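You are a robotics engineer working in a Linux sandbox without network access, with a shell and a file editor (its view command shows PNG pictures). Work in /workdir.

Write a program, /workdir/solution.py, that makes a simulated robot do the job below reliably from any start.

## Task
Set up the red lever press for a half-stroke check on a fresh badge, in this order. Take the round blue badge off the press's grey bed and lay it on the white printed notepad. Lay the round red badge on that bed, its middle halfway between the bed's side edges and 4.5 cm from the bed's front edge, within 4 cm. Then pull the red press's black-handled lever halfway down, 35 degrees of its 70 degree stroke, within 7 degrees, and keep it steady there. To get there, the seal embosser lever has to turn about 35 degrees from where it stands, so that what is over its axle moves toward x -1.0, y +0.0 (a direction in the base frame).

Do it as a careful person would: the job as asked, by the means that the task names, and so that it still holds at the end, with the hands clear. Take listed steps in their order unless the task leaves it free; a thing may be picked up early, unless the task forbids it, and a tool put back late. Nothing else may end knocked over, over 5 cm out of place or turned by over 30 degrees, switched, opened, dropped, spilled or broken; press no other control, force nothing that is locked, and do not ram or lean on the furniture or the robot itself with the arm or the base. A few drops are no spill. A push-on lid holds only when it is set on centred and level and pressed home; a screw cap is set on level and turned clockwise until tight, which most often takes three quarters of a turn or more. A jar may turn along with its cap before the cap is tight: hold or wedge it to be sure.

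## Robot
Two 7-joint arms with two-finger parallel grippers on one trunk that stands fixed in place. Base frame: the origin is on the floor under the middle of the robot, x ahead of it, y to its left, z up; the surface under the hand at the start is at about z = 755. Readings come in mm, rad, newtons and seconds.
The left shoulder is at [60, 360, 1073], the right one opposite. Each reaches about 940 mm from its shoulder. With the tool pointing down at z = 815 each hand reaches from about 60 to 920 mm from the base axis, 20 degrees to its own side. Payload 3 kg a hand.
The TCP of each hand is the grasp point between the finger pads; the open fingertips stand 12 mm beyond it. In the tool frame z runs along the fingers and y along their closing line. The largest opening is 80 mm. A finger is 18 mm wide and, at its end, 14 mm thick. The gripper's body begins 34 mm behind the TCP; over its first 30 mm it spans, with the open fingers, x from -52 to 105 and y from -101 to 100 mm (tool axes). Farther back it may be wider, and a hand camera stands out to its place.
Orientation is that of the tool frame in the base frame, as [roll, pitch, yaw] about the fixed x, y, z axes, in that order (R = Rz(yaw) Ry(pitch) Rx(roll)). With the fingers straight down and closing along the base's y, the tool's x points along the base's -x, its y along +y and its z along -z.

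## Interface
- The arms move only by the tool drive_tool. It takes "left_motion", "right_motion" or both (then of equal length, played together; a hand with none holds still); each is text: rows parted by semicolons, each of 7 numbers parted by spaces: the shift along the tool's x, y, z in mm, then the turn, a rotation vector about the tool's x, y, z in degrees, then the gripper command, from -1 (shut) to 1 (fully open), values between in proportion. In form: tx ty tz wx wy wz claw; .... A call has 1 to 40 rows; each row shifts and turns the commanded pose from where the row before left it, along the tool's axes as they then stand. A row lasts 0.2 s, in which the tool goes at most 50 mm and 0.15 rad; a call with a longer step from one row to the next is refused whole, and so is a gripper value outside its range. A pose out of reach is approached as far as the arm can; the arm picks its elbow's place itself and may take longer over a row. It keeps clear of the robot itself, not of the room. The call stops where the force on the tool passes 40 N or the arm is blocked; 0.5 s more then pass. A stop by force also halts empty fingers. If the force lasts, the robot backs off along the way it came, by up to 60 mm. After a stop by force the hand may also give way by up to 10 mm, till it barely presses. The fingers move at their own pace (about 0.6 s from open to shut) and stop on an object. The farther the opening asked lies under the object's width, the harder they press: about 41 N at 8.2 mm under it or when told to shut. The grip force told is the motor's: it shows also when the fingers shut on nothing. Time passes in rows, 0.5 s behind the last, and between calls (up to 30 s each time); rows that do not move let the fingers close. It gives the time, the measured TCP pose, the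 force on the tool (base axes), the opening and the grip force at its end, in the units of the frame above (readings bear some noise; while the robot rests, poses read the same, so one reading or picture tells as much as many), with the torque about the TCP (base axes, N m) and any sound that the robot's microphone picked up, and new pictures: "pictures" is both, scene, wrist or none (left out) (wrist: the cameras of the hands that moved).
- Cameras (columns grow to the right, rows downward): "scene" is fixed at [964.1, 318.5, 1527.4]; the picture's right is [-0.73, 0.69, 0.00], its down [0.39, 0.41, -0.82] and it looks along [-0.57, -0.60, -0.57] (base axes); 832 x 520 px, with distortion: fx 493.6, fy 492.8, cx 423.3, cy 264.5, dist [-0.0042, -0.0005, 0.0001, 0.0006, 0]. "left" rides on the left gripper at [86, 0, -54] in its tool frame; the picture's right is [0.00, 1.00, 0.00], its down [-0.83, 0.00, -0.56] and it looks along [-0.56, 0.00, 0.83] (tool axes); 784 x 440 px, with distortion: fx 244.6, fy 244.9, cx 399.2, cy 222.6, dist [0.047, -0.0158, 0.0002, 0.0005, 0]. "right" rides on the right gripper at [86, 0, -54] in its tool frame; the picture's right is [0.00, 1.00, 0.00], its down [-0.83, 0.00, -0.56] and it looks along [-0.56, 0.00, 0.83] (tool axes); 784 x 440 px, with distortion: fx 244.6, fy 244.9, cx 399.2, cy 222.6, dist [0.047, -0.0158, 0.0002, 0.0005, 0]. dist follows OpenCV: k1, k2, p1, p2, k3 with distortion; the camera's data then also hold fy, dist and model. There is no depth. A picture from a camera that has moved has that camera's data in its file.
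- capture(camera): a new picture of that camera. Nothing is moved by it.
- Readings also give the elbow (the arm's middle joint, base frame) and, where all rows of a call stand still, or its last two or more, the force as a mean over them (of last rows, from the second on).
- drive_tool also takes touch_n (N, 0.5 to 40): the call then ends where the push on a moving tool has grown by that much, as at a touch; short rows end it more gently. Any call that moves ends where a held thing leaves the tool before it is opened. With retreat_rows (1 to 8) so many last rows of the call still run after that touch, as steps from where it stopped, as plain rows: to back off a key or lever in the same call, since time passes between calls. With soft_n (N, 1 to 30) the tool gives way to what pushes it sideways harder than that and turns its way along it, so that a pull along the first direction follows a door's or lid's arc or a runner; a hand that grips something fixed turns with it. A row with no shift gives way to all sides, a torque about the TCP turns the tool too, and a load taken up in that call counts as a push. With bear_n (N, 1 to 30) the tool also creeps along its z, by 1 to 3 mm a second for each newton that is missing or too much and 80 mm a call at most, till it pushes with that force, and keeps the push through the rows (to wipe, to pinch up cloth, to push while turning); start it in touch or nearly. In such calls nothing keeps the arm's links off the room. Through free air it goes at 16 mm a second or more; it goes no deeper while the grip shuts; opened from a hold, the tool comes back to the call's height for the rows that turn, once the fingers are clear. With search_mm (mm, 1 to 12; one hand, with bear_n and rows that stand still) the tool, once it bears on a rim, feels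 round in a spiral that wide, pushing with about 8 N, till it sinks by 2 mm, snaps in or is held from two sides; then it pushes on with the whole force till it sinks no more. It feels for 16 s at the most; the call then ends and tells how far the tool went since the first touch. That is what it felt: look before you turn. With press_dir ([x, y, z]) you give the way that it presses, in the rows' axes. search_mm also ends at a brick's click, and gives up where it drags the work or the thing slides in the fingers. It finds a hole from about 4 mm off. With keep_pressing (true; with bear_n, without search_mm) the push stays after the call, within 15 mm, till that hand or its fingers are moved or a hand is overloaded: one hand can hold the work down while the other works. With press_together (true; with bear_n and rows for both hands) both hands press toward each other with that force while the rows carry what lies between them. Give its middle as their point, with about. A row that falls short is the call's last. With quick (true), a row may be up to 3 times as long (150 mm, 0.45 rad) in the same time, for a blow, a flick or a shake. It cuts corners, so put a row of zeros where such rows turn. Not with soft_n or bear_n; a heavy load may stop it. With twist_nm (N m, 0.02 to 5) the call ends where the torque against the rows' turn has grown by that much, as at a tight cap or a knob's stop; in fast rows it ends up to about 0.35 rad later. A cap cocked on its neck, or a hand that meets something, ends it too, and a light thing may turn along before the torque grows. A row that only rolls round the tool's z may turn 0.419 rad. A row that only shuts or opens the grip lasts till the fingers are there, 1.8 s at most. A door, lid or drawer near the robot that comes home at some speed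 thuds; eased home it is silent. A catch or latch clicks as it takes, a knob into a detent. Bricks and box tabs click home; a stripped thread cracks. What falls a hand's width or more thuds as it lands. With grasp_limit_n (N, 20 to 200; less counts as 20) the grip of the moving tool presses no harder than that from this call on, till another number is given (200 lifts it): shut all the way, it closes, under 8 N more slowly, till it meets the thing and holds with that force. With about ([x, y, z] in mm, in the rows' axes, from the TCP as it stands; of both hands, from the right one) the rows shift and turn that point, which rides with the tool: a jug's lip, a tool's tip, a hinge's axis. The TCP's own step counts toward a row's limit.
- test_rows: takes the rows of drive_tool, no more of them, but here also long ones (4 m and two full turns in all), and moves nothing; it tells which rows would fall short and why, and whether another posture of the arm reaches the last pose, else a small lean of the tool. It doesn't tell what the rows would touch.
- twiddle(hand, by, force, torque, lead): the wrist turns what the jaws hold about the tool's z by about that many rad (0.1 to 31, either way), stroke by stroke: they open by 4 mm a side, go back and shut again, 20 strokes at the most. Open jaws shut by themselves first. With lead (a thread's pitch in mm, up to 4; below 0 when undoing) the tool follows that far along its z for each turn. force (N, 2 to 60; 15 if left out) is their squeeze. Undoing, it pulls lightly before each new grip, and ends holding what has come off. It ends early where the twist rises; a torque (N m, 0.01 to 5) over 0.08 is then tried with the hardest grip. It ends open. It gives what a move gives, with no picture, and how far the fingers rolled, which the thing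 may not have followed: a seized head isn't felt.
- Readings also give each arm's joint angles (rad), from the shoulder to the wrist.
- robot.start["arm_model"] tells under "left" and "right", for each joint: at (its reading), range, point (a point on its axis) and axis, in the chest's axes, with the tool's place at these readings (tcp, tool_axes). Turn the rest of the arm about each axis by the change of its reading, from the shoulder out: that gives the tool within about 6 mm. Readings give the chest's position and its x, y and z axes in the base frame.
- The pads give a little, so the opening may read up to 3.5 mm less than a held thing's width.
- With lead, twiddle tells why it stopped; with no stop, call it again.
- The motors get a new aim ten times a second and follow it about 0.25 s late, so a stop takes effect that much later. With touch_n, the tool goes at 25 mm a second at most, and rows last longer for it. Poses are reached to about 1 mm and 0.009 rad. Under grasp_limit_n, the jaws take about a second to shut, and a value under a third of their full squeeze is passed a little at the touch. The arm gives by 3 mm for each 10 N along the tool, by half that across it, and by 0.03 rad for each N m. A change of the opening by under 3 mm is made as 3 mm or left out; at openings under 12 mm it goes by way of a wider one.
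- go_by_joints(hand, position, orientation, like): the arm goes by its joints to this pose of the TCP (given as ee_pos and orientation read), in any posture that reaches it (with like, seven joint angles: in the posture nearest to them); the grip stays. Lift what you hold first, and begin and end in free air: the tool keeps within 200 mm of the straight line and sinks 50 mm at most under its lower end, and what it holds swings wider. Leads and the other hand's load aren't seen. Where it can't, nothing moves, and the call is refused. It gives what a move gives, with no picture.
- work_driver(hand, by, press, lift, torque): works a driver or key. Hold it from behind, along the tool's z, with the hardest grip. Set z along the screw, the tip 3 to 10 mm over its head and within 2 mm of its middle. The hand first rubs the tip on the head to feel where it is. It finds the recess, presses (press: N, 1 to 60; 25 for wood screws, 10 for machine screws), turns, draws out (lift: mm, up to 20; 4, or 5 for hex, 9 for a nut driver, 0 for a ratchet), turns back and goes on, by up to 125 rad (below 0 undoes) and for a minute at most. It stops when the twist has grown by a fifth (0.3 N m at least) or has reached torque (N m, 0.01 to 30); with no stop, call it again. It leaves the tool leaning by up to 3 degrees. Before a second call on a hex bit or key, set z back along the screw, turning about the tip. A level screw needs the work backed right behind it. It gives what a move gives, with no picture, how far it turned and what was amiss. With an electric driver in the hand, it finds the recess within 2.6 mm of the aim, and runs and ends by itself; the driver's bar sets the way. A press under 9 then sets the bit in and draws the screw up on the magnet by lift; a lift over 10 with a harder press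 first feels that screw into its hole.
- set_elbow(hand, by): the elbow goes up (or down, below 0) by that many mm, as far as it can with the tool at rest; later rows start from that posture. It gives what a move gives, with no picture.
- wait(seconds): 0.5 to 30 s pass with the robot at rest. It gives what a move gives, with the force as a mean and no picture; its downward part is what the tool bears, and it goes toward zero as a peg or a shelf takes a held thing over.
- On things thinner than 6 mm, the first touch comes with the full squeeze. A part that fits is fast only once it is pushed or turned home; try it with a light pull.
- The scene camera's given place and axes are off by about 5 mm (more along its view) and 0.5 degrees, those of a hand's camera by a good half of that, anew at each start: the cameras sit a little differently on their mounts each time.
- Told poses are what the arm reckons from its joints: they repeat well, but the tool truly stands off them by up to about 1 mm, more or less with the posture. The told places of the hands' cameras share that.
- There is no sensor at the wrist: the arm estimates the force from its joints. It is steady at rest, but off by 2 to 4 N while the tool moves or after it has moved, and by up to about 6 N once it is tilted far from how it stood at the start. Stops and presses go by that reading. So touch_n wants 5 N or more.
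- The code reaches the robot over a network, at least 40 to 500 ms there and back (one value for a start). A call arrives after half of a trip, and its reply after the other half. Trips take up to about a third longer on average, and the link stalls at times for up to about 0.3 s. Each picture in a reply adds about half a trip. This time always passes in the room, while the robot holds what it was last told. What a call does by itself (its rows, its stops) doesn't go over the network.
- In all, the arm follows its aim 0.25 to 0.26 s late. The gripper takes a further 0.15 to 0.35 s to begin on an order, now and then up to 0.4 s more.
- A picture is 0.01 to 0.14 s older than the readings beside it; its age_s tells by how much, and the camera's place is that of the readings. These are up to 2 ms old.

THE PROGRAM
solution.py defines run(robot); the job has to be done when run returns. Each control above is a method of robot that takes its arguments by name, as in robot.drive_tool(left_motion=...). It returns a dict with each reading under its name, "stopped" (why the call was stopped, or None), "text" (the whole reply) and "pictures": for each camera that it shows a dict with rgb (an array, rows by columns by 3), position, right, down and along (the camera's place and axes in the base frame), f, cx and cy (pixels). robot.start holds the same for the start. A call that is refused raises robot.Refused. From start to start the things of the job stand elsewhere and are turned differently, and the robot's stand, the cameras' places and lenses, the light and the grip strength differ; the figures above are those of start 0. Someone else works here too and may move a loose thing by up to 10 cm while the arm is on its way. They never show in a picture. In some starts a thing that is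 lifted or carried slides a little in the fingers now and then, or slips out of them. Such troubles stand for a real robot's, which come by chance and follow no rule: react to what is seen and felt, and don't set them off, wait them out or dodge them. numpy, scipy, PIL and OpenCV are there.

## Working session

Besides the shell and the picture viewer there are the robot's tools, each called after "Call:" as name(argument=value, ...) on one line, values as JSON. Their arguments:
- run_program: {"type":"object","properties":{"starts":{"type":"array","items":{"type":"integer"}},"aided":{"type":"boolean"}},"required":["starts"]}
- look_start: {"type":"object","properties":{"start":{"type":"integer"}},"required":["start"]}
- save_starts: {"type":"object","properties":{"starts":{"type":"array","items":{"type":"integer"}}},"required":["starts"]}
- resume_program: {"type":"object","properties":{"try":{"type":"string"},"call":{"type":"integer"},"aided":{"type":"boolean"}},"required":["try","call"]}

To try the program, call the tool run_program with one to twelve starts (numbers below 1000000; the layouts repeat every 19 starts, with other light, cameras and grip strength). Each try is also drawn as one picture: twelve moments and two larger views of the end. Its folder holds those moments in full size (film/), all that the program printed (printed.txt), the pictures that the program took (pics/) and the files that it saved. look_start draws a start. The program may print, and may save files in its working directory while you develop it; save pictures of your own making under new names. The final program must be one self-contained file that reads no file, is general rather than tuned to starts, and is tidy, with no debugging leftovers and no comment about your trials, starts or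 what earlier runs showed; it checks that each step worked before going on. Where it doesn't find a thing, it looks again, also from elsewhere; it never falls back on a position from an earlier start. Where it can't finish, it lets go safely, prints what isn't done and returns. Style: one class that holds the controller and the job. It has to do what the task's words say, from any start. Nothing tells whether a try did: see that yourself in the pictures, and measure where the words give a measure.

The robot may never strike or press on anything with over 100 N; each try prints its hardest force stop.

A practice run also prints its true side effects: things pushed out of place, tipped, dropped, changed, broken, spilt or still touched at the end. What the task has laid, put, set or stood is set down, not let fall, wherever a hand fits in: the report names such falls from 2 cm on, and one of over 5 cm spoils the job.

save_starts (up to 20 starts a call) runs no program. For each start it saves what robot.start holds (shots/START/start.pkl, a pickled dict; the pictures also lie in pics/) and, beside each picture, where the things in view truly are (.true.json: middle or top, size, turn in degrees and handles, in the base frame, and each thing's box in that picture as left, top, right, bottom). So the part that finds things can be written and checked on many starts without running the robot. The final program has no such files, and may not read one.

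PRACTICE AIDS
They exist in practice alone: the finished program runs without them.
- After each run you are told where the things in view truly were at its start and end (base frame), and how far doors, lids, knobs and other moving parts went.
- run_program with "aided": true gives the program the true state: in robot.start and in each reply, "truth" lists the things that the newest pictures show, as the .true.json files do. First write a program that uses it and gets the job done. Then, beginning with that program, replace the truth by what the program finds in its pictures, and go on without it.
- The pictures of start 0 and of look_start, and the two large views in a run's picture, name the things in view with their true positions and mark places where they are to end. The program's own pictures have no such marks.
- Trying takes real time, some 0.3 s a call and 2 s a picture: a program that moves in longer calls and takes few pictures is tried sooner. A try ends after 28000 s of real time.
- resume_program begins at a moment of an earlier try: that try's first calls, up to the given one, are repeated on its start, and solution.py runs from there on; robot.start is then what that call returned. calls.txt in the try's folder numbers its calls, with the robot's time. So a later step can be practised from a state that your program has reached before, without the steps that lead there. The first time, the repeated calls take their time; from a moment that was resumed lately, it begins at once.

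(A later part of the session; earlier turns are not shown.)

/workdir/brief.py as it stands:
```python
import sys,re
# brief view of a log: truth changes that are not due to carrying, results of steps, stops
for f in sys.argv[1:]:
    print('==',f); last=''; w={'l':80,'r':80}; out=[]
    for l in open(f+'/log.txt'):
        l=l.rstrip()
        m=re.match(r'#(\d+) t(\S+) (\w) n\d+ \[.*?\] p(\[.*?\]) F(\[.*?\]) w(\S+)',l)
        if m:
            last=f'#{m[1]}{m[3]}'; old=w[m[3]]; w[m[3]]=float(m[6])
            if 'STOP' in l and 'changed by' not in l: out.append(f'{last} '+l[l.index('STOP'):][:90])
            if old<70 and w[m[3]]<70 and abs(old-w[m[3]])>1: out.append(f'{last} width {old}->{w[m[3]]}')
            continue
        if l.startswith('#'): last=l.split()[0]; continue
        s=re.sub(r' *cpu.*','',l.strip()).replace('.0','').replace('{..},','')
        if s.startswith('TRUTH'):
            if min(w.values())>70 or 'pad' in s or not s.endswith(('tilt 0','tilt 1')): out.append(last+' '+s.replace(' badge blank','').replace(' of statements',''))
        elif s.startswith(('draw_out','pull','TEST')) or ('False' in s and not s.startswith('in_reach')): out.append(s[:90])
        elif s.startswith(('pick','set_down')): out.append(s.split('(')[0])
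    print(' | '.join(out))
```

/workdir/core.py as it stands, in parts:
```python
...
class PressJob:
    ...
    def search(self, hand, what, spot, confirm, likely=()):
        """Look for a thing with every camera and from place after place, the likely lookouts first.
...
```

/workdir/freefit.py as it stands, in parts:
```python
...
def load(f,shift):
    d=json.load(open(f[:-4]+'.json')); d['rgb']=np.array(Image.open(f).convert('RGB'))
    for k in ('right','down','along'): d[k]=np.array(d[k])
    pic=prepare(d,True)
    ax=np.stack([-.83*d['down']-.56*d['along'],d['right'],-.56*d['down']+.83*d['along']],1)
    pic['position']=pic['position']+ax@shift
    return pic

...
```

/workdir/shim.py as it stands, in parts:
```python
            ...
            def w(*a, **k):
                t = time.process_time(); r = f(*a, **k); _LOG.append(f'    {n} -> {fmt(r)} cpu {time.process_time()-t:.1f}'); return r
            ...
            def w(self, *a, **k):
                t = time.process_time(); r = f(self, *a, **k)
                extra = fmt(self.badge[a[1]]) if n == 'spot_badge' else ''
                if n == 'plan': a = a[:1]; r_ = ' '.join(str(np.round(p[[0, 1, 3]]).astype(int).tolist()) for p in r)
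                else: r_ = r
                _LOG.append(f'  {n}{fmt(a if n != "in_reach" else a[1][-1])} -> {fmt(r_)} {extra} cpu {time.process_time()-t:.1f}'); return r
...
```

```bash
cd /workdir && python3 brief.py runs/051_start614985 | fold -w 220; python3 - <<'EOF'
import glob,re,numpy as np,pickle
S=pickle.load(open('shots/0/start.pkl','rb')); rg=np.array(S['arm_model']['left']['range']); print(rg.tolist())
for tag,pat in (('v6','runs/044_*'),('v8','runs/05[01]_*')):
    print(tag)
    for d in sorted(glob.glob(pat)):
        Q=[];tests=0
        for l in open(d+'/log.txt'):
            m=re.match(r'#(\d+) t(\S+) (\w) n\d+ (\[.*?\]) p(\[.*?\]) F(\[.*?\]) w(\S+) q(\[.*?\])',l)
            if m: Q.append(eval(m[8]))
            tests+='TEST' in l
        Q=np.array(Q); mar=np.minimum(Q-rg[:,0],rg[:,1]-Q).min(0)
        print(' ',int(d.split('start')[1])%19,mar.round(2).tolist(),tests)
EOF
```

```text
== runs/051_start614985
pick | #33r STOP stopped in row 12 (right hand): the held thing left the tool; the commanded pose is n | #33r width 56.3->0.0 | pick | #56r STOP stopped in row 11 (right hand): the held thing left the tool; the commanded
 pose is n | #56r width 56.5->0.0 | pick | set_down | pick | #112l STOP stopped in row 26 (left hand): the held thing left the tool; the commanded pose is no | #112l width 56.3->12.8 | pick | #141l STOP stopped in row 13
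 (left hand): the held thing left the tool; the commanded pose is no | #141l width 56.3->21.5 | pick | set_down | pull(right,-0.50) -> True
[[-2.86234, 2.86234], [-1.72788, 1.72788], [-2.86234, 2.86234], [0.10472, 3.03687], [-2.86234, 2.86234], [-0.57596, 3.12414], [-3.64774, 2.07694]]
v6
  15 [0.51, 0.73, 0.47, 0.28, 0.97, 0.67, 0.37] 0
  15 [0.5, 0.62, 0.23, 0.2, 1.0, 0.81, 0.38] 0
  15 [0.43, 0.6, 0.22, 0.2, 0.99, 0.73, 0.37] 0
  15 [0.5, 0.53, 0.22, 0.2, 1.01, 0.82, 0.37] 0
  15 [0.51, 0.54, 0.24, 0.2, 1.0, 0.81, 0.38] 0
  13 [0.38, 0.65, 0.49, 0.36, 1.35, 0.88, 0.61] 0
  13 [0.77, 0.28, 0.5, 0.35, 0.94, 0.89, 0.61] 0
  18 [0.88, 0.34, 0.46, 0.33, 0.92, 0.88, 0.36] 0
  0 [1.36, 0.86, 0.97, 0.29, 1.27, 0.8, 0.01] 0
  10 [0.56, 0.41, 0.24, 0.38, 0.98, 0.7, 0.01] 0
  5 [0.69, 0.47, 0.4, 0.28, 0.93, 0.66, 0.57] 0
  6 [0.76, 0.5, 0.46, 0.32, 0.73, 1.03, -0.0] 0
v8
  0 [0.65, 0.58, 0.49, 0.39, 1.32, 0.82, -0.0] 0
  8 [0.59, 0.52, 0.38, 0.26, 0.94, 0.8, 0.2] 0
  1 [0.48, 0.62, 0.18, 0.35, 0.98, 0.63, 0.6] 0
  6 [0.37, 0.72, 0.48, 0.36, 1.42, 0.88, 0.48] 0
  4 [0.35, 0.55, 0.38, 0.51, 1.4, 0.17, 0.47] 0
  5 [0.47, 0.73, 0.28, 0.26, 1.08, 0.66, 0.57] 0
  2 [0.5, 0.63, 0.25, 0.18, 1.0, 0.47, 0.5] 0
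  3 [1.28, 0.27, 0.35, 0.25, 1.1, 0.47, 0.09] 0
  7 [0.76, 0.49, 0.38, 0.17, 1.03, 0.58, 0.02] 0
  9 [0.27, 0.46, 0.27, 0.16, 1.22, 0.4, 0.03] 0
  18 [0.62, 0.58, 0.38, 0.31, 0.53, 0.88, 0.09] 0
  16 [0.24, 0.38, 0.26, 0.25, 1.21, 1.0, 0.02] 0
  17 [0.58, 0.67, 0.27, 0.31, 1.05, 1.01, 0.12] 0
  11 [0.97, 0.55, 0.27, 0.17, 1.24, 0.58, 0.01] 0
  15 [0.53, 0.57, 0.23, 0.2, 1.0, 0.85, 0.39] 0
  13 [0.5, 0.73, 0.25, 0.35, 0.97, 0.76, 0.62] 0
  10 [1.72, 0.84, 2.02, 0.34, 1.99, 0.56, 0.62] 0
  12 [0.46, 0.27, 0.29, 0.26, 1.1, 0.92, 0.39] 0
  14 [0.38, 0.37, 0.37, 0.28, 1.08, 0.77, 0.52] 0
```

View /workdir/runs/051_start614985/film.png

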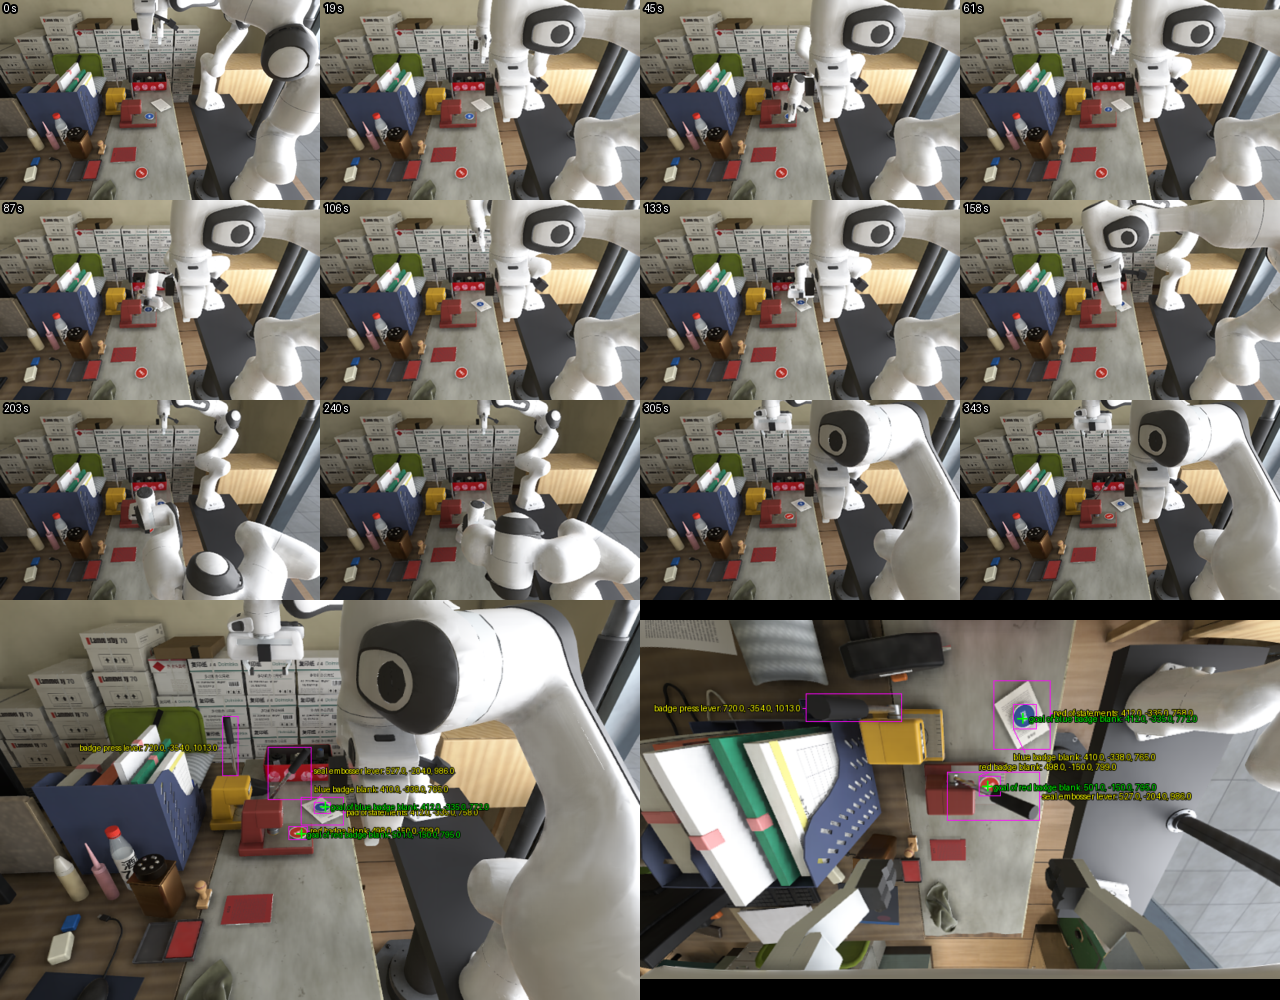

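```bash
cd /workdir && cp core.py solution.py && md5sum solution.py && python3 - <<'EOF'
import ast,re
s=open('solution.py').read(); t=ast.parse(s)
names=[n.name for n in ast.walk(t) if isinstance(n,(ast.FunctionDef,ast.ClassDef))]
names+=[e.id for n in t.body if isinstance(n,ast.Assign) for g in n.targets for e in ast.walk(g) if isinstance(e,ast.Name)]
print('unused:',[n for n in names if len(re.findall(r'\b'+n+r'\b',s))<2])
print('longest line',max(map(len,s.splitlines())),'lines',len(s.splitlines()))
print([l.strip() for l in s.splitlines() if re.search(r'\bopen\(|truth|pickle|print\(|TODO|debug',l)])
EOF
```

```text
5e8f6035b88ad05a892168f82f24488c  solution.py
unused: ['__init__']
longest line 125 lines 1000
['print(f"Stopped: {trouble}. Not done: {\'; \'.join(self.todo)}.")', 'print(f"The {hand} hand could not be drawn back: {refusal}")', 'print("Done: blue badge on the notepad, red badge on the bed, lever at half stroke.")']
```

Call:
run_program(starts=[487806,532381,141115,837599,148318,60292,432294,382990,312045])

```text
start 487806: the program ran to its end; ended at 183 s after 87 calls; force stops 0; side effects: none; picture: runs/052_start487806/film.png
truly, at the start (base frame, mm): blue badge blank middle [546.0, -200.0, 799.0], turned -90.0 degrees; pad of statements middle [529.0, -525.0, 758.0], turned -99.0 degrees; red badge blank middle [573.0, 0.0, 759.0], turned -116.0 degrees; seal embosser bed top [591.0, -200.0, 795.0], turned -90.0 degrees; seal embosser lever middle [650.0, -254.0, 1010.0], turned to 0.0 degrees (shut 0.0, open 70.0); badge press lever middle [770.0, -404.0, 1013.0], turned to 0.0 degrees (shut 0.0, open 70.0)
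truly, at the end (base frame, mm): blue badge blank middle [528.0, -525.0, 765.0], turned -166.0 degrees; pad of statements middle [529.0, -525.0, 758.0], turned -99.0 degrees; red badge blank middle [548.0, -201.0, 799.0], turned -116.0 degrees; seal embosser bed top [591.0, -200.0, 795.0], turned -90.0 degrees; seal embosser lever middle [578.0, -254.0, 987.0], turned to 35.2 degrees (shut 0.0, open 70.0); badge press lever middle [770.0, -404.0, 1013.0], turned to 0.0 degrees (shut 0.0, open 70.0)
truly, parts that move: seal embosser lever turns from 0 (shut) to 70 (open) degrees: 0 at the start, 0 to 35.2 on the way, 35.2 at the end; badge press lever turns from 0 (shut) to 70 (open) degrees: 0 at the start, 0 to 0 on the way, 0 at the end; seal embosser ram slides from -1 (shut) to 31 (open) mm: -1 at the start, -1 to 14.1 on the way, 14.1 at the end; badge press ram slides from -1 (shut) to 31 (open) mm: -1 at the start, -1 to -1 on the way, -1 at the end; cream cabinet top drawer key turns from 0 (shut) to 90 (open) degrees: -0 at the start, -0 to -0 on the way, -0 at the end; cream cabinet top drawer slides from 0 (shut) to 285 (open) mm: 0 at the start, 0 to 0 on the way, 0 at the end
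Done: blue badge on the notepad, red badge on the bed, lever at half stroke.

start 532381: the program ran to its end; ended at 218 s after 119 calls; force stops 0; side effects: none; picture: runs/052_start532381/film.png
truly, at the start (base frame, mm): blue badge blank middle [546.0, -200.0, 799.0], turned -90.0 degrees; pad of statements middle [449.0, -428.0, 758.0], turned 117.0 degrees; red badge blank middle [393.0, 44.0, 759.0], turned -126.0 degrees; seal embosser bed top [591.0, -200.0, 795.0], turned -90.0 degrees; seal embosser lever middle [650.0, -254.0, 1010.0], turned to 0.0 degrees (shut 0.0, open 70.0); badge press lever middle [770.0, -404.0, 1013.0], turned to 0.0 degrees (shut 0.0, open 70.0)
truly, at the end (base frame, mm): blue badge blank middle [446.0, -430.0, 765.0], turned -84.0 degrees; pad of statements middle [449.0, -428.0, 758.0], turned 117.0 degrees; red badge blank middle [546.0, -201.0, 799.0], turned -63.0 degrees; seal embosser bed top [591.0, -200.0, 795.0], turned -90.0 degrees; seal embosser lever middle [577.0, -254.0, 986.0], turned to 35.8 degrees (shut 0.0, open 70.0); badge press lever middle [770.0, -404.0, 1013.0], turned to 0.0 degrees (shut 0.0, open 70.0)
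truly, parts that move: seal embosser lever turns from 0 (shut) to 70 (open) degrees: 0 at the start, 0 to 35.8 on the way, 35.8 at the end; badge press lever turns from 0 (shut) to 70 (open) degrees: 0 at the start, 0 to 0 on the way, 0 at the end; seal embosser ram slides from -1 (shut) to 31 (open) mm: -1 at the start, -1 to 14.3 on the way, 14.3 at the end; badge press ram slides from -1 (shut) to 31 (open) mm: -1 at the start, -1 to -1 on the way, -1 at the end; cream cabinet top drawer key turns from 0 (shut) to 90 (open) degrees: -0 at the start, -0 to -0 on the way, -0 at the end; cream cabinet top drawer slides from 0 (shut) to 285 (open) mm: 0 at the start, 0 to 0 on the way, 0 at the end; cream cabinet middle drawer slides from 0 (shut) to 285 (open) mm: 0 at the start, 0 to 0 on the way, 0 at the end
Done: blue badge on the notepad, red badge on the bed, lever at half stroke.

start 141115: the program ran to its end; ended at 170 s after 89 calls; force stops 0; side effects: none; picture: runs/052_start141115/film.png
truly, at the start (base frame, mm): blue badge blank middle [496.0, -150.0, 799.0], turned -90.0 degrees; pad of statements middle [462.0, -422.0, 758.0], turned -28.0 degrees; red badge blank middle [389.0, 187.0, 759.0], turned -90.0 degrees; seal embosser bed top [541.0, -150.0, 795.0], turned -90.0 degrees; seal embosser lever middle [600.0, -204.0, 1010.0], turned to 0.0 degrees (shut 0.0, open 70.0); badge press lever middle [720.0, -354.0, 1013.0], turned to 0.0 degrees (shut 0.0, open 70.0)
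truly, at the end (base frame, mm): blue badge blank middle [459.0, -424.0, 765.0], turned -90.0 degrees; pad of statements middle [462.0, -422.0, 758.0], turned -28.0 degrees; red badge blank middle [498.0, -150.0, 799.0], turned -106.0 degrees; seal embosser bed top [541.0, -150.0, 795.0], turned -90.0 degrees; seal embosser lever middle [526.0, -204.0, 986.0], turned to 36.0 degrees (shut 0.0, open 70.0); badge press lever middle [720.0, -354.0, 1013.0], turned to 0.0 degrees (shut 0.0, open 70.0)
truly, parts that move: seal embosser lever turns from 0 (shut) to 70 (open) degrees: 0 at the start, 0 to 36 on the way, 36 at the end; badge press lever turns from 0 (shut) to 70 (open) degrees: 0 at the start, 0 to 0 on the way, 0 at the end; seal embosser ram slides from -1 (shut) to 31 (open) mm: -1 at the start, -1 to 14.4 on the way, 14.4 at the end; badge press ram slides from -1 (shut) to 31 (open) mm: -1 at the start, -1 to -1 on the way, -1 at the end; cream cabinet top drawer key turns from 0 (shut) to 90 (open) degrees: -0 at the start, -0 to -0 on the way, -0 at the end; cream cabinet top drawer slides from 0 (shut) to 285 (open) mm: 0 at the start, 0 to 0 on the way, 0 at the end; cream cabinet middle drawer slides from 0 (shut) to 285 (open) mm: 0 at the start, 0 to 0 on the way, 0 at the end
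Done: blue badge on the notepad, red badge on the bed, lever at half stroke.

start 837599: the program ran to its end; ended at 223 s after 129 calls; force stops 0; side effects: none; picture: runs/052_start837599/film.png
truly, at the start (base frame, mm): blue badge blank middle [496.0, -150.0, 799.0], turned -90.0 degrees; pad of statements middle [441.0, -440.0, 758.0], turned -30.0 degrees; red badge blank middle [364.0, 213.0, 759.0], turned 153.0 degrees; seal embosser bed top [541.0, -150.0, 795.0], turned -90.0 degrees; seal embosser lever middle [600.0, -204.0, 1010.0], turned to 0.0 degrees (shut 0.0, open 70.0)
truly, at the end (base frame, mm): blue badge blank middle [438.0, -442.0, 765.0], turned -134.0 degrees; pad of statements middle [441.0, -440.0, 758.0], turned -30.0 degrees; red badge blank middle [497.0, -151.0, 799.0], turned 93.0 degrees; seal embosser bed top [541.0, -150.0, 795.0], turned -90.0 degrees; seal embosser lever middle [526.0, -204.0, 986.0], turned to 36.0 degrees (shut 0.0, open 70.0); badge press lever middle [720.0, -354.0, 1013.0], turned to 0.0 degrees (shut 0.0, open 70.0)
truly, parts that move: seal embosser lever turns from 0 (shut) to 70 (open) degrees: 0 at the start, 0 to 36 on the way, 36 at the end; badge press lever turns from 0 (shut) to 70 (open) degrees: 0 at the start, 0 to 0 on the way, 0 at the end; seal embosser ram slides from -1 (shut) to 31 (open) mm: -1 at the start, -1 to 14.4 on the way, 14.4 at the end; badge press ram slides from -1 (shut) to 31 (open) mm: -1 at the start, -1 to -1 on the way, -1 at the end; cream cabinet top drawer key turns from 0 (shut) to 90 (open) degrees: -0 at the start, -0 to -0 on the way, -0 at the end; cream cabinet top drawer slides from 0 (shut) to 285 (open) mm: 0 at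 the start, 0 to 0 on the way, 0 at the end
Done: blue badge on the notepad, red badge on the bed, lever at half stroke.

start 148318: the program ran to its end; ended at 164 s after 87 calls; force stops 0; side effects: none; picture: runs/052_start148318/film.png
truly, at the start (base frame, mm): blue badge blank middle [596.0, -150.0, 799.0], turned -90.0 degrees; pad of statements middle [604.0, -465.0, 758.0], turned 5.0 degrees; red badge blank middle [531.0, 89.0, 759.0], turned -146.0 degrees; seal embosser bed top [641.0, -150.0, 795.0], turned -90.0 degrees; seal embosser lever middle [700.0, -204.0, 1010.0], turned to 0.0 degrees (shut 0.0, open 70.0); badge press lever middle [820.0, -354.0, 1013.0], turned to 0.0 degrees (shut 0.0, open 70.0)
truly, at the end (base frame, mm): blue badge blank middle [601.0, -465.0, 765.0], turned -150.0 degrees; pad of statements middle [604.0, -465.0, 758.0], turned 5.0 degrees; red badge blank middle [597.0, -149.0, 799.0], turned -146.0 degrees; seal embosser bed top [641.0, -150.0, 795.0], turned -90.0 degrees; seal embosser lever middle [626.0, -204.0, 986.0], turned to 36.2 degrees (shut 0.0, open 70.0); badge press lever middle [820.0, -354.0, 1013.0], turned to 0.0 degrees (shut 0.0, open 70.0)
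truly, parts that move: seal embosser lever turns from 0 (shut) to 70 (open) degrees: 0 at the start, 0 to 36.2 on the way, 36.2 at the end; badge press lever turns from 0 (shut) to 70 (open) degrees: 0 at the start, 0 to 0 on the way, 0 at the end; seal embosser ram slides from -1 (shut) to 31 (open) mm: -1 at the start, -1 to 14.5 on the way, 14.5 at the end; badge press ram slides from -1 (shut) to 31 (open) mm: -1 at the start, -1 to -1 on the way, -1 at the end; cream cabinet top drawer key turns from 0 (shut) to 90 (open) degrees: -0 at the start, -0 to -0 on the way, -0 at the end; cream cabinet top drawer slides from 0 (shut) to 285 (open) mm: 0 at the start, 0 to 0 on the way, 0 at the end
Done: blue badge on the notepad, red badge on the bed, lever at half stroke.

start 60292: the program ran to its end; ended at 155 s after 87 calls; force stops 0; side effects: none; picture: runs/052_start60292/film.png
truly, at the start (base frame, mm): blue badge blank middle [496.0, -200.0, 799.0], turned -90.0 degrees; pad of statements middle [479.0, -462.0, 758.0], turned 176.0 degrees; red badge blank middle [481.0, -48.0, 759.0], turned -150.0 degrees; seal embosser bed top [541.0, -200.0, 795.0], turned -90.0 degrees; seal embosser lever middle [600.0, -254.0, 1010.0], turned to 0.0 degrees (shut 0.0, open 70.0)
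truly, at the end (base frame, mm): blue badge blank middle [474.0, -462.0, 765.0], turned -120.0 degrees; pad of statements middle [479.0, -462.0, 758.0], turned 176.0 degrees; red badge blank middle [494.0, -199.0, 799.0], turned -105.0 degrees; seal embosser bed top [541.0, -200.0, 795.0], turned -90.0 degrees; seal embosser lever middle [524.0, -254.0, 984.0], turned to 37.2 degrees (shut 0.0, open 70.0); badge press lever middle [720.0, -404.0, 1013.0], turned to 0.0 degrees (shut 0.0, open 70.0)
truly, parts that move: seal embosser lever turns from 0 (shut) to 70 (open) degrees: 0 at the start, 0 to 37.2 on the way, 37.2 at the end; badge press lever turns from 0 (shut) to 70 (open) degrees: 0 at the start, 0 to 0 on the way, 0 at the end; seal embosser ram slides from -1 (shut) to 31 (open) mm: -1 at the start, -1 to 15 on the way, 15 at the end; badge press ram slides from -1 (shut) to 31 (open) mm: -1 at the start, -1 to -1 on the way, -1 at the end; cream cabinet top drawer key turns from 0 (shut) to 90 (open) degrees: -0 at the start, -0 to -0 on the way, -0 at the end; cream cabinet top drawer slides from 0 (shut) to 285 (open) mm: 0 at the start, 0 to 0 on the way, 0 at the end
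Done: blue badge on the notepad, red badge on the bed, lever at half stroke.

start 432294: the program ran to its end; ended at 203 s after 117 calls; force stops 0; side effects: none; picture: runs/052_start432294/film.png
truly, at the start (base frame, mm): blue badge blank middle [546.0, -150.0, 799.0], turned -90.0 degrees; pad of statements middle [440.0, -344.0, 758.0], turned 68.0 degrees; red badge blank middle [408.0, -107.0, 759.0], turned -93.0 degrees; seal embosser bed top [591.0, -150.0, 795.0], turned -90.0 degrees; seal embosser lever middle [650.0, -204.0, 1010.0], turned to 0.0 degrees (shut 0.0, open 70.0)
truly, at the end (base frame, mm): blue badge blank middle [441.0, -346.0, 765.0], turned 46.0 degrees; pad of statements middle [440.0, -344.0, 758.0], turned 67.0 degrees; red badge blank middle [549.0, -150.0, 799.0], turned -153.0 degrees; seal embosser bed top [591.0, -150.0, 795.0], turned -90.0 degrees; seal embosser lever middle [576.0, -204.0, 986.0], turned to 36.2 degrees (shut 0.0, open 70.0); badge press lever middle [770.0, -354.0, 1013.0], turned to 0.0 degrees (shut 0.0, open 70.0)
truly, parts that move: seal embosser lever turns from 0 (shut) to 70 (open) degrees: 0 at the start, 0 to 36.2 on the way, 36.2 at the end; badge press lever turns from 0 (shut) to 70 (open) degrees: 0 at the start, 0 to 0 on the way, 0 at the end; seal embosser ram slides from -1 (shut) to 31 (open) mm: -1 at the start, -1 to 14.5 on the way, 14.5 at the end; badge press ram slides from -1 (shut) to 31 (open) mm: -1 at the start, -1 to -1 on the way, -1 at the end; cream cabinet top drawer key turns from 0 (shut) to 90 (open) degrees: -0 at the start, -0 to -0 on the way, -0 at the end; cream cabinet top drawer slides from 0 (shut) to 285 (open) mm: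 0 at the start, 0 to 0 on the way, 0 at the end; cream cabinet middle drawer slides from 0 (shut) to 285 (open) mm: 0 at the start, 0 to 0 on the way, 0 at the end
Done: blue badge on the notepad, red badge on the bed, lever at half stroke.

start 382990: the program ran to its end; ended at 187 s after 96 calls; force stops 0; side effects: none; picture: runs/052_start382990/film.png
truly, at the start (base frame, mm): blue badge blank middle [496.0, -150.0, 799.0], turned -90.0 degrees; pad of statements middle [402.0, -362.0, 758.0], turned -64.0 degrees; red badge blank middle [387.0, 150.0, 759.0], turned 106.0 degrees; seal embosser bed top [541.0, -150.0, 795.0], turned -90.0 degrees; seal embosser lever middle [600.0, -204.0, 1010.0], turned to 0.0 degrees (shut 0.0, open 70.0); badge press lever middle [720.0, -354.0, 1013.0], turned to 0.0 degrees (shut 0.0, open 70.0)
truly, at the end (base frame, mm): blue badge blank middle [401.0, -362.0, 765.0], turned -10.0 degrees; pad of statements middle [402.0, -362.0, 758.0], turned -64.0 degrees; red badge blank middle [499.0, -151.0, 799.0], turned 102.0 degrees; seal embosser bed top [541.0, -150.0, 795.0], turned -90.0 degrees; seal embosser lever middle [526.0, -204.0, 986.0], turned to 36.0 degrees (shut 0.0, open 70.0); badge press lever middle [720.0, -354.0, 1013.0], turned to 0.0 degrees (shut 0.0, open 70.0)
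truly, parts that move: seal embosser lever turns from 0 (shut) to 70 (open) degrees: 0 at the start, 0 to 36 on the way, 36 at the end; badge press lever turns from 0 (shut) to 70 (open) degrees: 0 at the start, 0 to 0 on the way, 0 at the end; seal embosser ram slides from -1 (shut) to 31 (open) mm: -1 at the start, -1 to 14.4 on the way, 14.4 at the end; badge press ram slides from -1 (shut) to 31 (open) mm: -1 at the start, -1 to -1 on the way, -1 at the end; cream cabinet top drawer key turns from 0 (shut) to 90 (open) degrees: -0 at the start, -0 to -0 on the way, -0 at the end; cream cabinet top drawer slides from 0 (shut) to 285 (open) mm: 0 at the start, 0 to 0 on the way, 0 at the end
Done: blue badge on the notepad, red badge on the bed, lever at half stroke.

start 312045: the program ran to its end; ended at 214 s after 119 calls; force stops 0; side effects: none; picture: runs/052_start312045/film.png
truly, at the start (base frame, mm): blue badge blank middle [546.0, -150.0, 799.0], turned -90.0 degrees; pad of statements middle [451.0, -320.0, 758.0], turned 127.0 degrees; red badge blank middle [466.0, 28.0, 759.0], turned 114.0 degrees; seal embosser bed top [591.0, -150.0, 795.0], turned -90.0 degrees; seal embosser lever middle [650.0, -204.0, 1010.0], turned to 0.0 degrees (shut 0.0, open 70.0); badge press lever middle [770.0, -354.0, 1013.0], turned to 0.0 degrees (shut 0.0, open 70.0)
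truly, at the end (base frame, mm): blue badge blank middle [450.0, -320.0, 765.0], turned -92.0 degrees; pad of statements middle [451.0, -320.0, 758.0], turned 127.0 degrees; red badge blank middle [549.0, -150.0, 799.0], turned 114.0 degrees; seal embosser bed top [591.0, -150.0, 795.0], turned -90.0 degrees; seal embosser lever middle [578.0, -204.0, 987.0], turned to 35.1 degrees (shut 0.0, open 70.0); badge press lever middle [770.0, -354.0, 1013.0], turned to 0.0 degrees (shut 0.0, open 70.0)
truly, parts that move: seal embosser lever turns from 0 (shut) to 70 (open) degrees: 0 at the start, 0 to 35.1 on the way, 35.1 at the end; badge press lever turns from 0 (shut) to 70 (open) degrees: 0 at the start, 0 to 0 on the way, 0 at the end; seal embosser ram slides from -1 (shut) to 31 (open) mm: -1 at the start, -1 to 14 on the way, 14 at the end; badge press ram slides from -1 (shut) to 31 (open) mm: -1 at the start, -1 to -1 on the way, -1 at the end; cream cabinet top drawer key turns from 0 (shut) to 90 (open) degrees: -0 at the start, -0 to -0 on the way, -0 at the end; cream cabinet top drawer slides from 0 (shut) to 285 (open) mm: 0 at the start, 0 to 0 on the way, 0 at the end; cream cabinet middle drawer slides from 0 (shut) to 285 (open) mm: 0 at the start, 0 to 0 on the way, 0 at the end
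Done: blue badge on the notepad, red badge on the bed, lever at half stroke.
```

```bash
cd /workdir && md5sum solution.py core.py && ls runs | tail -12
```

```text
5e8f6035b88ad05a892168f82f24488c  solution.py
5e8f6035b88ad05a892168f82f24488c  core.py
051_start431310
051_start614985
051_start741527
052_start141115
052_start148318
052_start312045
052_start382990
052_start432294
052_start487806
052_start532381
052_start60292
052_start837599
```

Call:
run_program(starts=[657770,503662,622869,145134,381077,83405,783613,704403,927578,877666])

```text
start 657770: the program ran to its end; ended at 207 s after 115 calls; force stops 0; side effects: none; picture: runs/053_start657770/film.png
truly, at the start (base frame, mm): blue badge blank middle [496.0, -200.0, 799.0], turned -90.0 degrees; pad of statements middle [398.0, -431.0, 758.0], turned -68.0 degrees; red badge blank middle [364.0, 155.0, 759.0], turned -116.0 degrees; seal embosser bed top [541.0, -200.0, 795.0], turned -90.0 degrees; seal embosser lever middle [600.0, -254.0, 1010.0], turned to 0.0 degrees (shut 0.0, open 70.0)
truly, at the end (base frame, mm): blue badge blank middle [398.0, -433.0, 765.0], turned -22.0 degrees; pad of statements middle [398.0, -431.0, 758.0], turned -68.0 degrees; red badge blank middle [498.0, -201.0, 799.0], turned -118.0 degrees; seal embosser bed top [541.0, -200.0, 795.0], turned -90.0 degrees; seal embosser lever middle [528.0, -254.0, 987.0], turned to 35.1 degrees (shut 0.0, open 70.0); badge press lever middle [720.0, -404.0, 1013.0], turned to 0.0 degrees (shut 0.0, open 70.0)
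truly, parts that move: seal embosser lever turns from 0 (shut) to 70 (open) degrees: 0 at the start, 0 to 35.1 on the way, 35.1 at the end; badge press lever turns from 0 (shut) to 70 (open) degrees: 0 at the start, 0 to 0 on the way, 0 at the end; seal embosser ram slides from -1 (shut) to 31 (open) mm: -1 at the start, -1 to 14.1 on the way, 14.1 at the end; badge press ram slides from -1 (shut) to 31 (open) mm: -1 at the start, -1 to -1 on the way, -1 at the end; cream cabinet top drawer key turns from 0 (shut) to 90 (open) degrees: -0 at the start, -0 to -0 on the way, -0 at the end; cream cabinet top drawer slides from 0 (shut) to 285 (open) mm: 0 at the start, 0 to 0 on the way, 0 at the end; cream cabinet middle drawer slides from 0 (shut) to 285 (open) mm: 0 at the start, 0 to 0 on the way, 0 at the end
Done: blue badge on the notepad, red badge on the bed, lever at half stroke.

start 503662: the program ran to its end; ended at 182 s after 87 calls; force stops 0; side effects: none; picture: runs/053_start503662/film.png
truly, at the start (base frame, mm): blue badge blank middle [546.0, -150.0, 799.0], turned -90.0 degrees; pad of statements middle [523.0, -437.0, 758.0], turned -51.0 degrees; red badge blank middle [517.0, -6.0, 759.0], turned 125.0 degrees; seal embosser bed top [591.0, -150.0, 795.0], turned -90.0 degrees; seal embosser lever middle [650.0, -204.0, 1010.0], turned to 0.0 degrees (shut 0.0, open 70.0)
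truly, at the end (base frame, mm): blue badge blank middle [521.0, -440.0, 765.0], turned -120.0 degrees; pad of statements middle [523.0, -437.0, 758.0], turned -51.0 degrees; red badge blank middle [547.0, -150.0, 799.0], turned 155.0 degrees; seal embosser bed top [591.0, -150.0, 795.0], turned -90.0 degrees; seal embosser lever middle [576.0, -204.0, 986.0], turned to 36.2 degrees (shut 0.0, open 70.0); badge press lever middle [770.0, -354.0, 1013.0], turned to 0.0 degrees (shut 0.0, open 70.0)
truly, parts that move: seal embosser lever turns from 0 (shut) to 70 (open) degrees: 0 at the start, 0 to 36.2 on the way, 36.2 at the end; badge press lever turns from 0 (shut) to 70 (open) degrees: 0 at the start, 0 to 0 on the way, 0 at the end; seal embosser ram slides from -1 (shut) to 31 (open) mm: -1 at the start, -1 to 14.5 on the way, 14.5 at the end; badge press ram slides from -1 (shut) to 31 (open) mm: -1 at the start, -1 to -1 on the way, -1 at the end; cream cabinet top drawer key turns from 0 (shut) to 90 (open) degrees: -0 at the start, -0 to -0 on the way, -0 at the end; cream cabinet top drawer slides from 0 (shut) to 285 (open) mm: 0 at the start, 0 to 0 on the way, 0 at the end
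Done: blue badge on the notepad, red badge on the bed, lever at half stroke.

start 622869: the program ran to its end; ended at 186 s after 89 calls; force stops 0; side effects: none; picture: runs/053_start622869/film.png
truly, at the start (base frame, mm): blue badge blank middle [446.0, -150.0, 799.0], turned -90.0 degrees; pad of statements middle [392.0, -444.0, 758.0], turned -40.0 degrees; red badge blank middle [328.0, -95.0, 759.0], turned 29.0 degrees; seal embosser bed top [491.0, -150.0, 795.0], turned -90.0 degrees; seal embosser lever middle [550.0, -204.0, 1010.0], turned to 0.0 degrees (shut 0.0, open 70.0)
truly, at the end (base frame, mm): blue badge blank middle [394.0, -444.0, 765.0], turned 150.0 degrees; pad of statements middle [392.0, -444.0, 758.0], turned -40.0 degrees; red badge blank middle [452.0, -151.0, 799.0], turned 29.0 degrees; seal embosser bed top [491.0, -150.0, 795.0], turned -90.0 degrees; seal embosser lever middle [478.0, -204.0, 987.0], turned to 35.1 degrees (shut 0.0, open 70.0); badge press lever middle [670.0, -354.0, 1013.0], turned to 0.0 degrees (shut 0.0, open 70.0)
truly, parts that move: seal embosser lever turns from 0 (shut) to 70 (open) degrees: 0 at the start, 0 to 35.1 on the way, 35.1 at the end; badge press lever turns from 0 (shut) to 70 (open) degrees: 0 at the start, 0 to 0 on the way, 0 at the end; seal embosser ram slides from -1 (shut) to 31 (open) mm: -1 at the start, -1 to 14 on the way, 14 at the end; badge press ram slides from -1 (shut) to 31 (open) mm: -1 at the start, -1 to -1 on the way, -1 at the end; cream cabinet top drawer key turns from 0 (shut) to 90 (open) degrees: -0 at the start, -0 to -0 on the way, -0 at the end; cream cabinet top drawer slides from 0 (shut) to 285 (open) mm: 0 at the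 start, 0 to 0 on the way, 0 at the end; cream cabinet middle drawer slides from 0 (shut) to 285 (open) mm: 0 at the start, 0 to 0 on the way, 0 at the end
Done: blue badge on the notepad, red badge on the bed, lever at half stroke.

start 145134: the program ran to its end; ended at 177 s after 89 calls; force stops 0; side effects: none; picture: runs/053_start145134/film.png
truly, at the start (base frame, mm): blue badge blank middle [496.0, -150.0, 799.0], turned -90.0 degrees; pad of statements middle [412.0, -335.0, 758.0], turned 32.0 degrees; red badge blank middle [534.0, 233.0, 759.0], turned -44.0 degrees; seal embosser bed top [541.0, -150.0, 795.0], turned -90.0 degrees; seal embosser lever middle [600.0, -204.0, 1010.0], turned to 0.0 degrees (shut 0.0, open 70.0); badge press lever middle [720.0, -354.0, 1013.0], turned to 0.0 degrees (shut 0.0, open 70.0)
truly, at the end (base frame, mm): blue badge blank middle [413.0, -335.0, 765.0], turned 136.0 degrees; pad of statements middle [412.0, -335.0, 758.0], turned 32.0 degrees; red badge blank middle [499.0, -148.0, 799.0], turned -45.0 degrees; seal embosser bed top [541.0, -150.0, 795.0], turned -90.0 degrees; seal embosser lever middle [526.0, -204.0, 986.0], turned to 35.9 degrees (shut 0.0, open 70.0); badge press lever middle [720.0, -354.0, 1013.0], turned to 0.0 degrees (shut 0.0, open 70.0)
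truly, parts that move: seal embosser lever turns from 0 (shut) to 70 (open) degrees: 0 at the start, 0 to 35.9 on the way, 35.9 at the end; badge press lever turns from 0 (shut) to 70 (open) degrees: 0 at the start, 0 to 0 on the way, 0 at the end; seal embosser ram slides from -1 (shut) to 31 (open) mm: -1 at the start, -1 to 14.4 on the way, 14.4 at the end; badge press ram slides from -1 (shut) to 31 (open) mm: -1 at the start, -1 to -1 on the way, -1 at the end; cream cabinet top drawer key turns from 0 (shut) to 90 (open) degrees: -0 at the start, -0 to -0 on the way, -0 at the end; cream cabinet top drawer slides from 0 (shut) to 285 (open) mm: 0 at the start, 0 to 0 on the way, 0 at the end
Done: blue badge on the notepad, red badge on the bed, lever at half stroke.

start 381077: the program ran to its end; ended at 166 s after 87 calls; force stops 0; side effects: none; picture: runs/053_start381077/film.png
truly, at the start (base frame, mm): blue badge blank middle [546.0, -150.0, 799.0], turned -90.0 degrees; pad of statements middle [463.0, -371.0, 758.0], turned 35.0 degrees; red badge blank middle [658.0, -24.0, 759.0], turned 112.0 degrees; seal embosser bed top [591.0, -150.0, 795.0], turned -90.0 degrees; seal embosser lever middle [650.0, -204.0, 1010.0], turned to 0.0 degrees (shut 0.0, open 70.0); badge press lever middle [770.0, -354.0, 1013.0], turned to 0.0 degrees (shut 0.0, open 70.0)
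truly, at the end (base frame, mm): blue badge blank middle [464.0, -372.0, 765.0], turned -75.0 degrees; pad of statements middle [463.0, -371.0, 758.0], turned 35.0 degrees; red badge blank middle [547.0, -151.0, 799.0], turned -173.0 degrees; seal embosser bed top [591.0, -150.0, 795.0], turned -90.0 degrees; seal embosser lever middle [578.0, -204.0, 987.0], turned to 35.2 degrees (shut 0.0, open 70.0); badge press lever middle [770.0, -354.0, 1013.0], turned to 0.0 degrees (shut 0.0, open 70.0)
truly, parts that move: seal embosser lever turns from 0 (shut) to 70 (open) degrees: 0 at the start, 0 to 35.2 on the way, 35.2 at the end; badge press lever turns from 0 (shut) to 70 (open) degrees: 0 at the start, 0 to 0 on the way, 0 at the end; seal embosser ram slides from -1 (shut) to 31 (open) mm: -1 at the start, -1 to 14.1 on the way, 14.1 at the end; badge press ram slides from -1 (shut) to 31 (open) mm: -1 at the start, -1 to -1 on the way, -1 at the end; cream cabinet top drawer key turns from 0 (shut) to 90 (open) degrees: -0 at the start, -0 to -0 on the way, -0 at the end; cream cabinet top drawer slides from 0 (shut) to 285 (open) mm: 0 at the start, 0 to 0 on the way, 0 at the end
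Done: blue badge on the notepad, red badge on the bed, lever at half stroke.

start 83405: the program ran to its end; ended at 173 s after 89 calls; force stops 0; side effects: none; picture: runs/053_start83405/film.png
truly, at the start (base frame, mm): blue badge blank middle [546.0, -150.0, 799.0], turned -90.0 degrees; pad of statements middle [433.0, -397.0, 758.0], turned -131.0 degrees; red badge blank middle [511.0, 226.0, 759.0], turned 122.0 degrees; seal embosser bed top [591.0, -150.0, 795.0], turned -90.0 degrees; seal embosser lever middle [650.0, -204.0, 1010.0], turned to 0.0 degrees (shut 0.0, open 70.0); badge press lever middle [770.0, -354.0, 1013.0], turned to 0.0 degrees (shut 0.0, open 70.0)
truly, at the end (base frame, mm): blue badge blank middle [430.0, -395.0, 765.0], turned -135.0 degrees; pad of statements middle [433.0, -397.0, 758.0], turned -131.0 degrees; red badge blank middle [547.0, -149.0, 799.0], turned 122.0 degrees; seal embosser bed top [591.0, -150.0, 795.0], turned -90.0 degrees; seal embosser lever middle [578.0, -204.0, 987.0], turned to 35.2 degrees (shut 0.0, open 70.0); badge press lever middle [770.0, -354.0, 1013.0], turned to 0.0 degrees (shut 0.0, open 70.0)
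truly, parts that move: seal embosser lever turns from 0 (shut) to 70 (open) degrees: 0 at the start, 0 to 35.2 on the way, 35.2 at the end; badge press lever turns from 0 (shut) to 70 (open) degrees: 0 at the start, 0 to 0 on the way, 0 at the end; seal embosser ram slides from -1 (shut) to 31 (open) mm: -1 at the start, -1 to 14.1 on the way, 14.1 at the end; badge press ram slides from -1 (shut) to 31 (open) mm: -1 at the start, -1 to -1 on the way, -1 at the end; cream cabinet top drawer key turns from 0 (shut) to 90 (open) degrees: -0 at the start, -0 to -0 on the way, -0 at the end; cream cabinet top drawer slides from 0 (shut) to 285 (open) mm: 0 at the start, 0 to 0 on the way, 0 at the end
Done: blue badge on the notepad, red badge on the bed, lever at half stroke.

start 783613: the program ran to its end; ended at 213 s after 117 calls; force stops 0; side effects: none; picture: runs/053_start783613/film.png
truly, at the start (base frame, mm): blue badge blank middle [446.0, -150.0, 799.0], turned -90.0 degrees; pad of statements middle [462.0, -417.0, 758.0], turned 168.0 degrees; red badge blank middle [645.0, -11.0, 759.0], turned -11.0 degrees; seal embosser bed top [491.0, -150.0, 795.0], turned -90.0 degrees; seal embosser lever middle [550.0, -204.0, 1010.0], turned to 0.0 degrees (shut 0.0, open 70.0); badge press lever middle [670.0, -354.0, 1013.0], turned to 0.0 degrees (shut 0.0, open 70.0); seal embosser middle [520.0, -150.0, 838.0], turned -90.0 degrees
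truly, at the end (base frame, mm): blue badge blank middle [459.0, -416.0, 765.0], turned -102.0 degrees; pad of statements middle [462.0, -417.0, 758.0], turned 168.0 degrees; red badge blank middle [447.0, -151.0, 799.0], turned 78.0 degrees; seal embosser bed top [491.0, -150.0, 795.0], turned -90.0 degrees; seal embosser lever middle [476.0, -204.0, 986.0], turned to 36.0 degrees (shut 0.0, open 70.0); badge press lever middle [670.0, -354.0, 1013.0], turned to 0.0 degrees (shut 0.0, open 70.0)
truly, parts that move: seal embosser lever turns from 0 (shut) to 70 (open) degrees: 0 at the start, 0 to 36 on the way, 36 at the end; badge press lever turns from 0 (shut) to 70 (open) degrees: 0 at the start, 0 to 0 on the way, 0 at the end; seal embosser ram slides from -1 (shut) to 31 (open) mm: -1 at the start, -1 to 14.4 on the way, 14.4 at the end; badge press ram slides from -1 (shut) to 31 (open) mm: -1 at the start, -1 to -1 on the way, -1 at the end; cream cabinet top drawer key turns from 0 (shut) to 90 (open) degrees: -0 at the start, -0 to -0 on the way, -0 at the end; cream cabinet top drawer slides from 0 (shut) to 285 (open) mm: 0 at the start, 0 to 0 on the way, 0 at the end
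Done: blue badge on the notepad, red badge on the bed, lever at half stroke.

start 704403: the program ran to its end; ended at 218 s after 122 calls; force stops 0; side effects: none; picture: runs/053_start704403/film.png
truly, at the start (base frame, mm): blue badge blank middle [496.0, -150.0, 799.0], turned -90.0 degrees; pad of statements middle [396.0, -425.0, 758.0], turned -29.0 degrees; red badge blank middle [337.0, -2.0, 759.0], turned 25.0 degrees; seal embosser bed top [541.0, -150.0, 795.0], turned -90.0 degrees; seal embosser lever middle [600.0, -204.0, 1010.0], turned to 0.0 degrees (shut 0.0, open 70.0); badge press lever middle [720.0, -354.0, 1013.0], turned to 0.0 degrees (shut 0.0, open 70.0)
truly, at the end (base frame, mm): blue badge blank middle [396.0, -425.0, 765.0], turned -179.0 degrees; pad of statements middle [396.0, -425.0, 758.0], turned -29.0 degrees; red badge blank middle [498.0, -151.0, 799.0], turned 159.0 degrees; seal embosser bed top [541.0, -150.0, 795.0], turned -90.0 degrees; seal embosser lever middle [526.0, -204.0, 986.0], turned to 35.9 degrees (shut 0.0, open 70.0); badge press lever middle [720.0, -354.0, 1013.0], turned to 0.0 degrees (shut 0.0, open 70.0)
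truly, parts that move: seal embosser lever turns from 0 (shut) to 70 (open) degrees: 0 at the start, 0 to 35.9 on the way, 35.9 at the end; badge press lever turns from 0 (shut) to 70 (open) degrees: 0 at the start, 0 to 0 on the way, 0 at the end; seal embosser ram slides from -1 (shut) to 31 (open) mm: -1 at the start, -1 to 14.4 on the way, 14.4 at the end; badge press ram slides from -1 (shut) to 31 (open) mm: -1 at the start, -1 to -1 on the way, -1 at the end; cream cabinet top drawer key turns from 0 (shut) to 90 (open) degrees: -0 at the start, -0 to -0 on the way, -0 at the end; cream cabinet top drawer slides from 0 (shut) to 285 (open) mm: 0 at the start, 0 to 0 on the way, 0 at the end; cream cabinet middle drawer slides from 0 (shut) to 285 (open) mm: 0 at the start, 0 to 0 on the way, 0 at the end
Done: blue badge on the notepad, red badge on the bed, lever at half stroke.

start 927578: the program ran to its end; ended at 152 s after 89 calls; force stops 0; side effects: none; picture: runs/053_start927578/film.png
truly, at the start (base frame, mm): blue badge blank middle [496.0, -150.0, 799.0], turned -90.0 degrees; pad of statements middle [492.0, -404.0, 758.0], turned -39.0 degrees; red badge blank middle [393.0, 82.0, 759.0], turned -9.0 degrees; seal embosser bed top [541.0, -150.0, 795.0], turned -90.0 degrees; seal embosser lever middle [600.0, -204.0, 1010.0], turned to 0.0 degrees (shut 0.0, open 70.0); badge press lever middle [720.0, -354.0, 1013.0], turned to 0.0 degrees (shut 0.0, open 70.0)
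truly, at the end (base frame, mm): blue badge blank middle [491.0, -407.0, 765.0], turned -90.0 degrees; pad of statements middle [492.0, -404.0, 758.0], turned -39.0 degrees; red badge blank middle [499.0, -151.0, 799.0], turned -10.0 degrees; seal embosser bed top [541.0, -150.0, 795.0], turned -90.0 degrees; seal embosser lever middle [526.0, -204.0, 986.0], turned to 35.9 degrees (shut 0.0, open 70.0); badge press lever middle [720.0, -354.0, 1013.0], turned to 0.0 degrees (shut 0.0, open 70.0)
truly, parts that move: seal embosser lever turns from 0 (shut) to 70 (open) degrees: 0 at the start, 0 to 35.9 on the way, 35.9 at the end; badge press lever turns from 0 (shut) to 70 (open) degrees: 0 at the start, 0 to 0 on the way, 0 at the end; seal embosser ram slides from -1 (shut) to 31 (open) mm: -1 at the start, -1 to 14.4 on the way, 14.4 at the end; badge press ram slides from -1 (shut) to 31 (open) mm: -1 at the start, -1 to -1 on the way, -1 at the end; cream cabinet top drawer key turns from 0 (shut) to 90 (open) degrees: -0 at the start, -0 to -0 on the way, -0 at the end; cream cabinet top drawer slides from 0 (shut) to 285 (open) mm: 0 at the start, 0 to 0 on the way, 0 at the end; cream cabinet middle drawer slides from 0 (shut) to 285 (open) mm: 0 at the start, 0 to 0 on the way, 0 at the end
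Done: blue badge on the notepad, red badge on the bed, lever at half stroke.

start 877666: the program ran to its end; ended at 191 s after 87 calls; force stops 0; side effects: none; picture: runs/053_start877666/film.png
truly, at the start (base frame, mm): blue badge blank middle [546.0, -150.0, 799.0], turned -90.0 degrees; pad of statements middle [485.0, -451.0, 758.0], turned 8.0 degrees; red badge blank middle [629.0, -14.0, 759.0], turned -86.0 degrees; seal embosser bed top [591.0, -150.0, 795.0], turned -90.0 degrees; seal embosser lever middle [650.0, -204.0, 1010.0], turned to 0.0 degrees (shut 0.0, open 70.0); badge press lever middle [770.0, -354.0, 1013.0], turned to 0.0 degrees (shut 0.0, open 70.0)
truly, at the end (base frame, mm): blue badge blank middle [483.0, -451.0, 765.0], turned -125.0 degrees; pad of statements middle [485.0, -451.0, 758.0], turned 8.0 degrees; red badge blank middle [548.0, -151.0, 799.0], turned -26.0 degrees; seal embosser bed top [591.0, -150.0, 795.0], turned -90.0 degrees; seal embosser lever middle [578.0, -204.0, 987.0], turned to 35.2 degrees (shut 0.0, open 70.0); badge press lever middle [770.0, -354.0, 1013.0], turned to 0.0 degrees (shut 0.0, open 70.0)
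truly, parts that move: seal embosser lever turns from 0 (shut) to 70 (open) degrees: 0 at the start, 0 to 35.2 on the way, 35.2 at the end; badge press lever turns from 0 (shut) to 70 (open) degrees: 0 at the start, 0 to 0 on the way, 0 at the end; seal embosser ram slides from -1 (shut) to 31 (open) mm: -1 at the start, -1 to 14.1 on the way, 14.1 at the end; badge press ram slides from -1 (shut) to 31 (open) mm: -1 at the start, -1 to -1 on the way, -1 at the end; cream cabinet top drawer key turns from 0 (shut) to 90 (open) degrees: -0 at the start, -0 to -0 on the way, -0 at the end; cream cabinet top drawer slides from 0 (shut) to 285 (open) mm: 0 at the start, 0 to 0 on the way, 0 at the end
Done: blue badge on the notepad, red badge on the bed, lever at half stroke.
```

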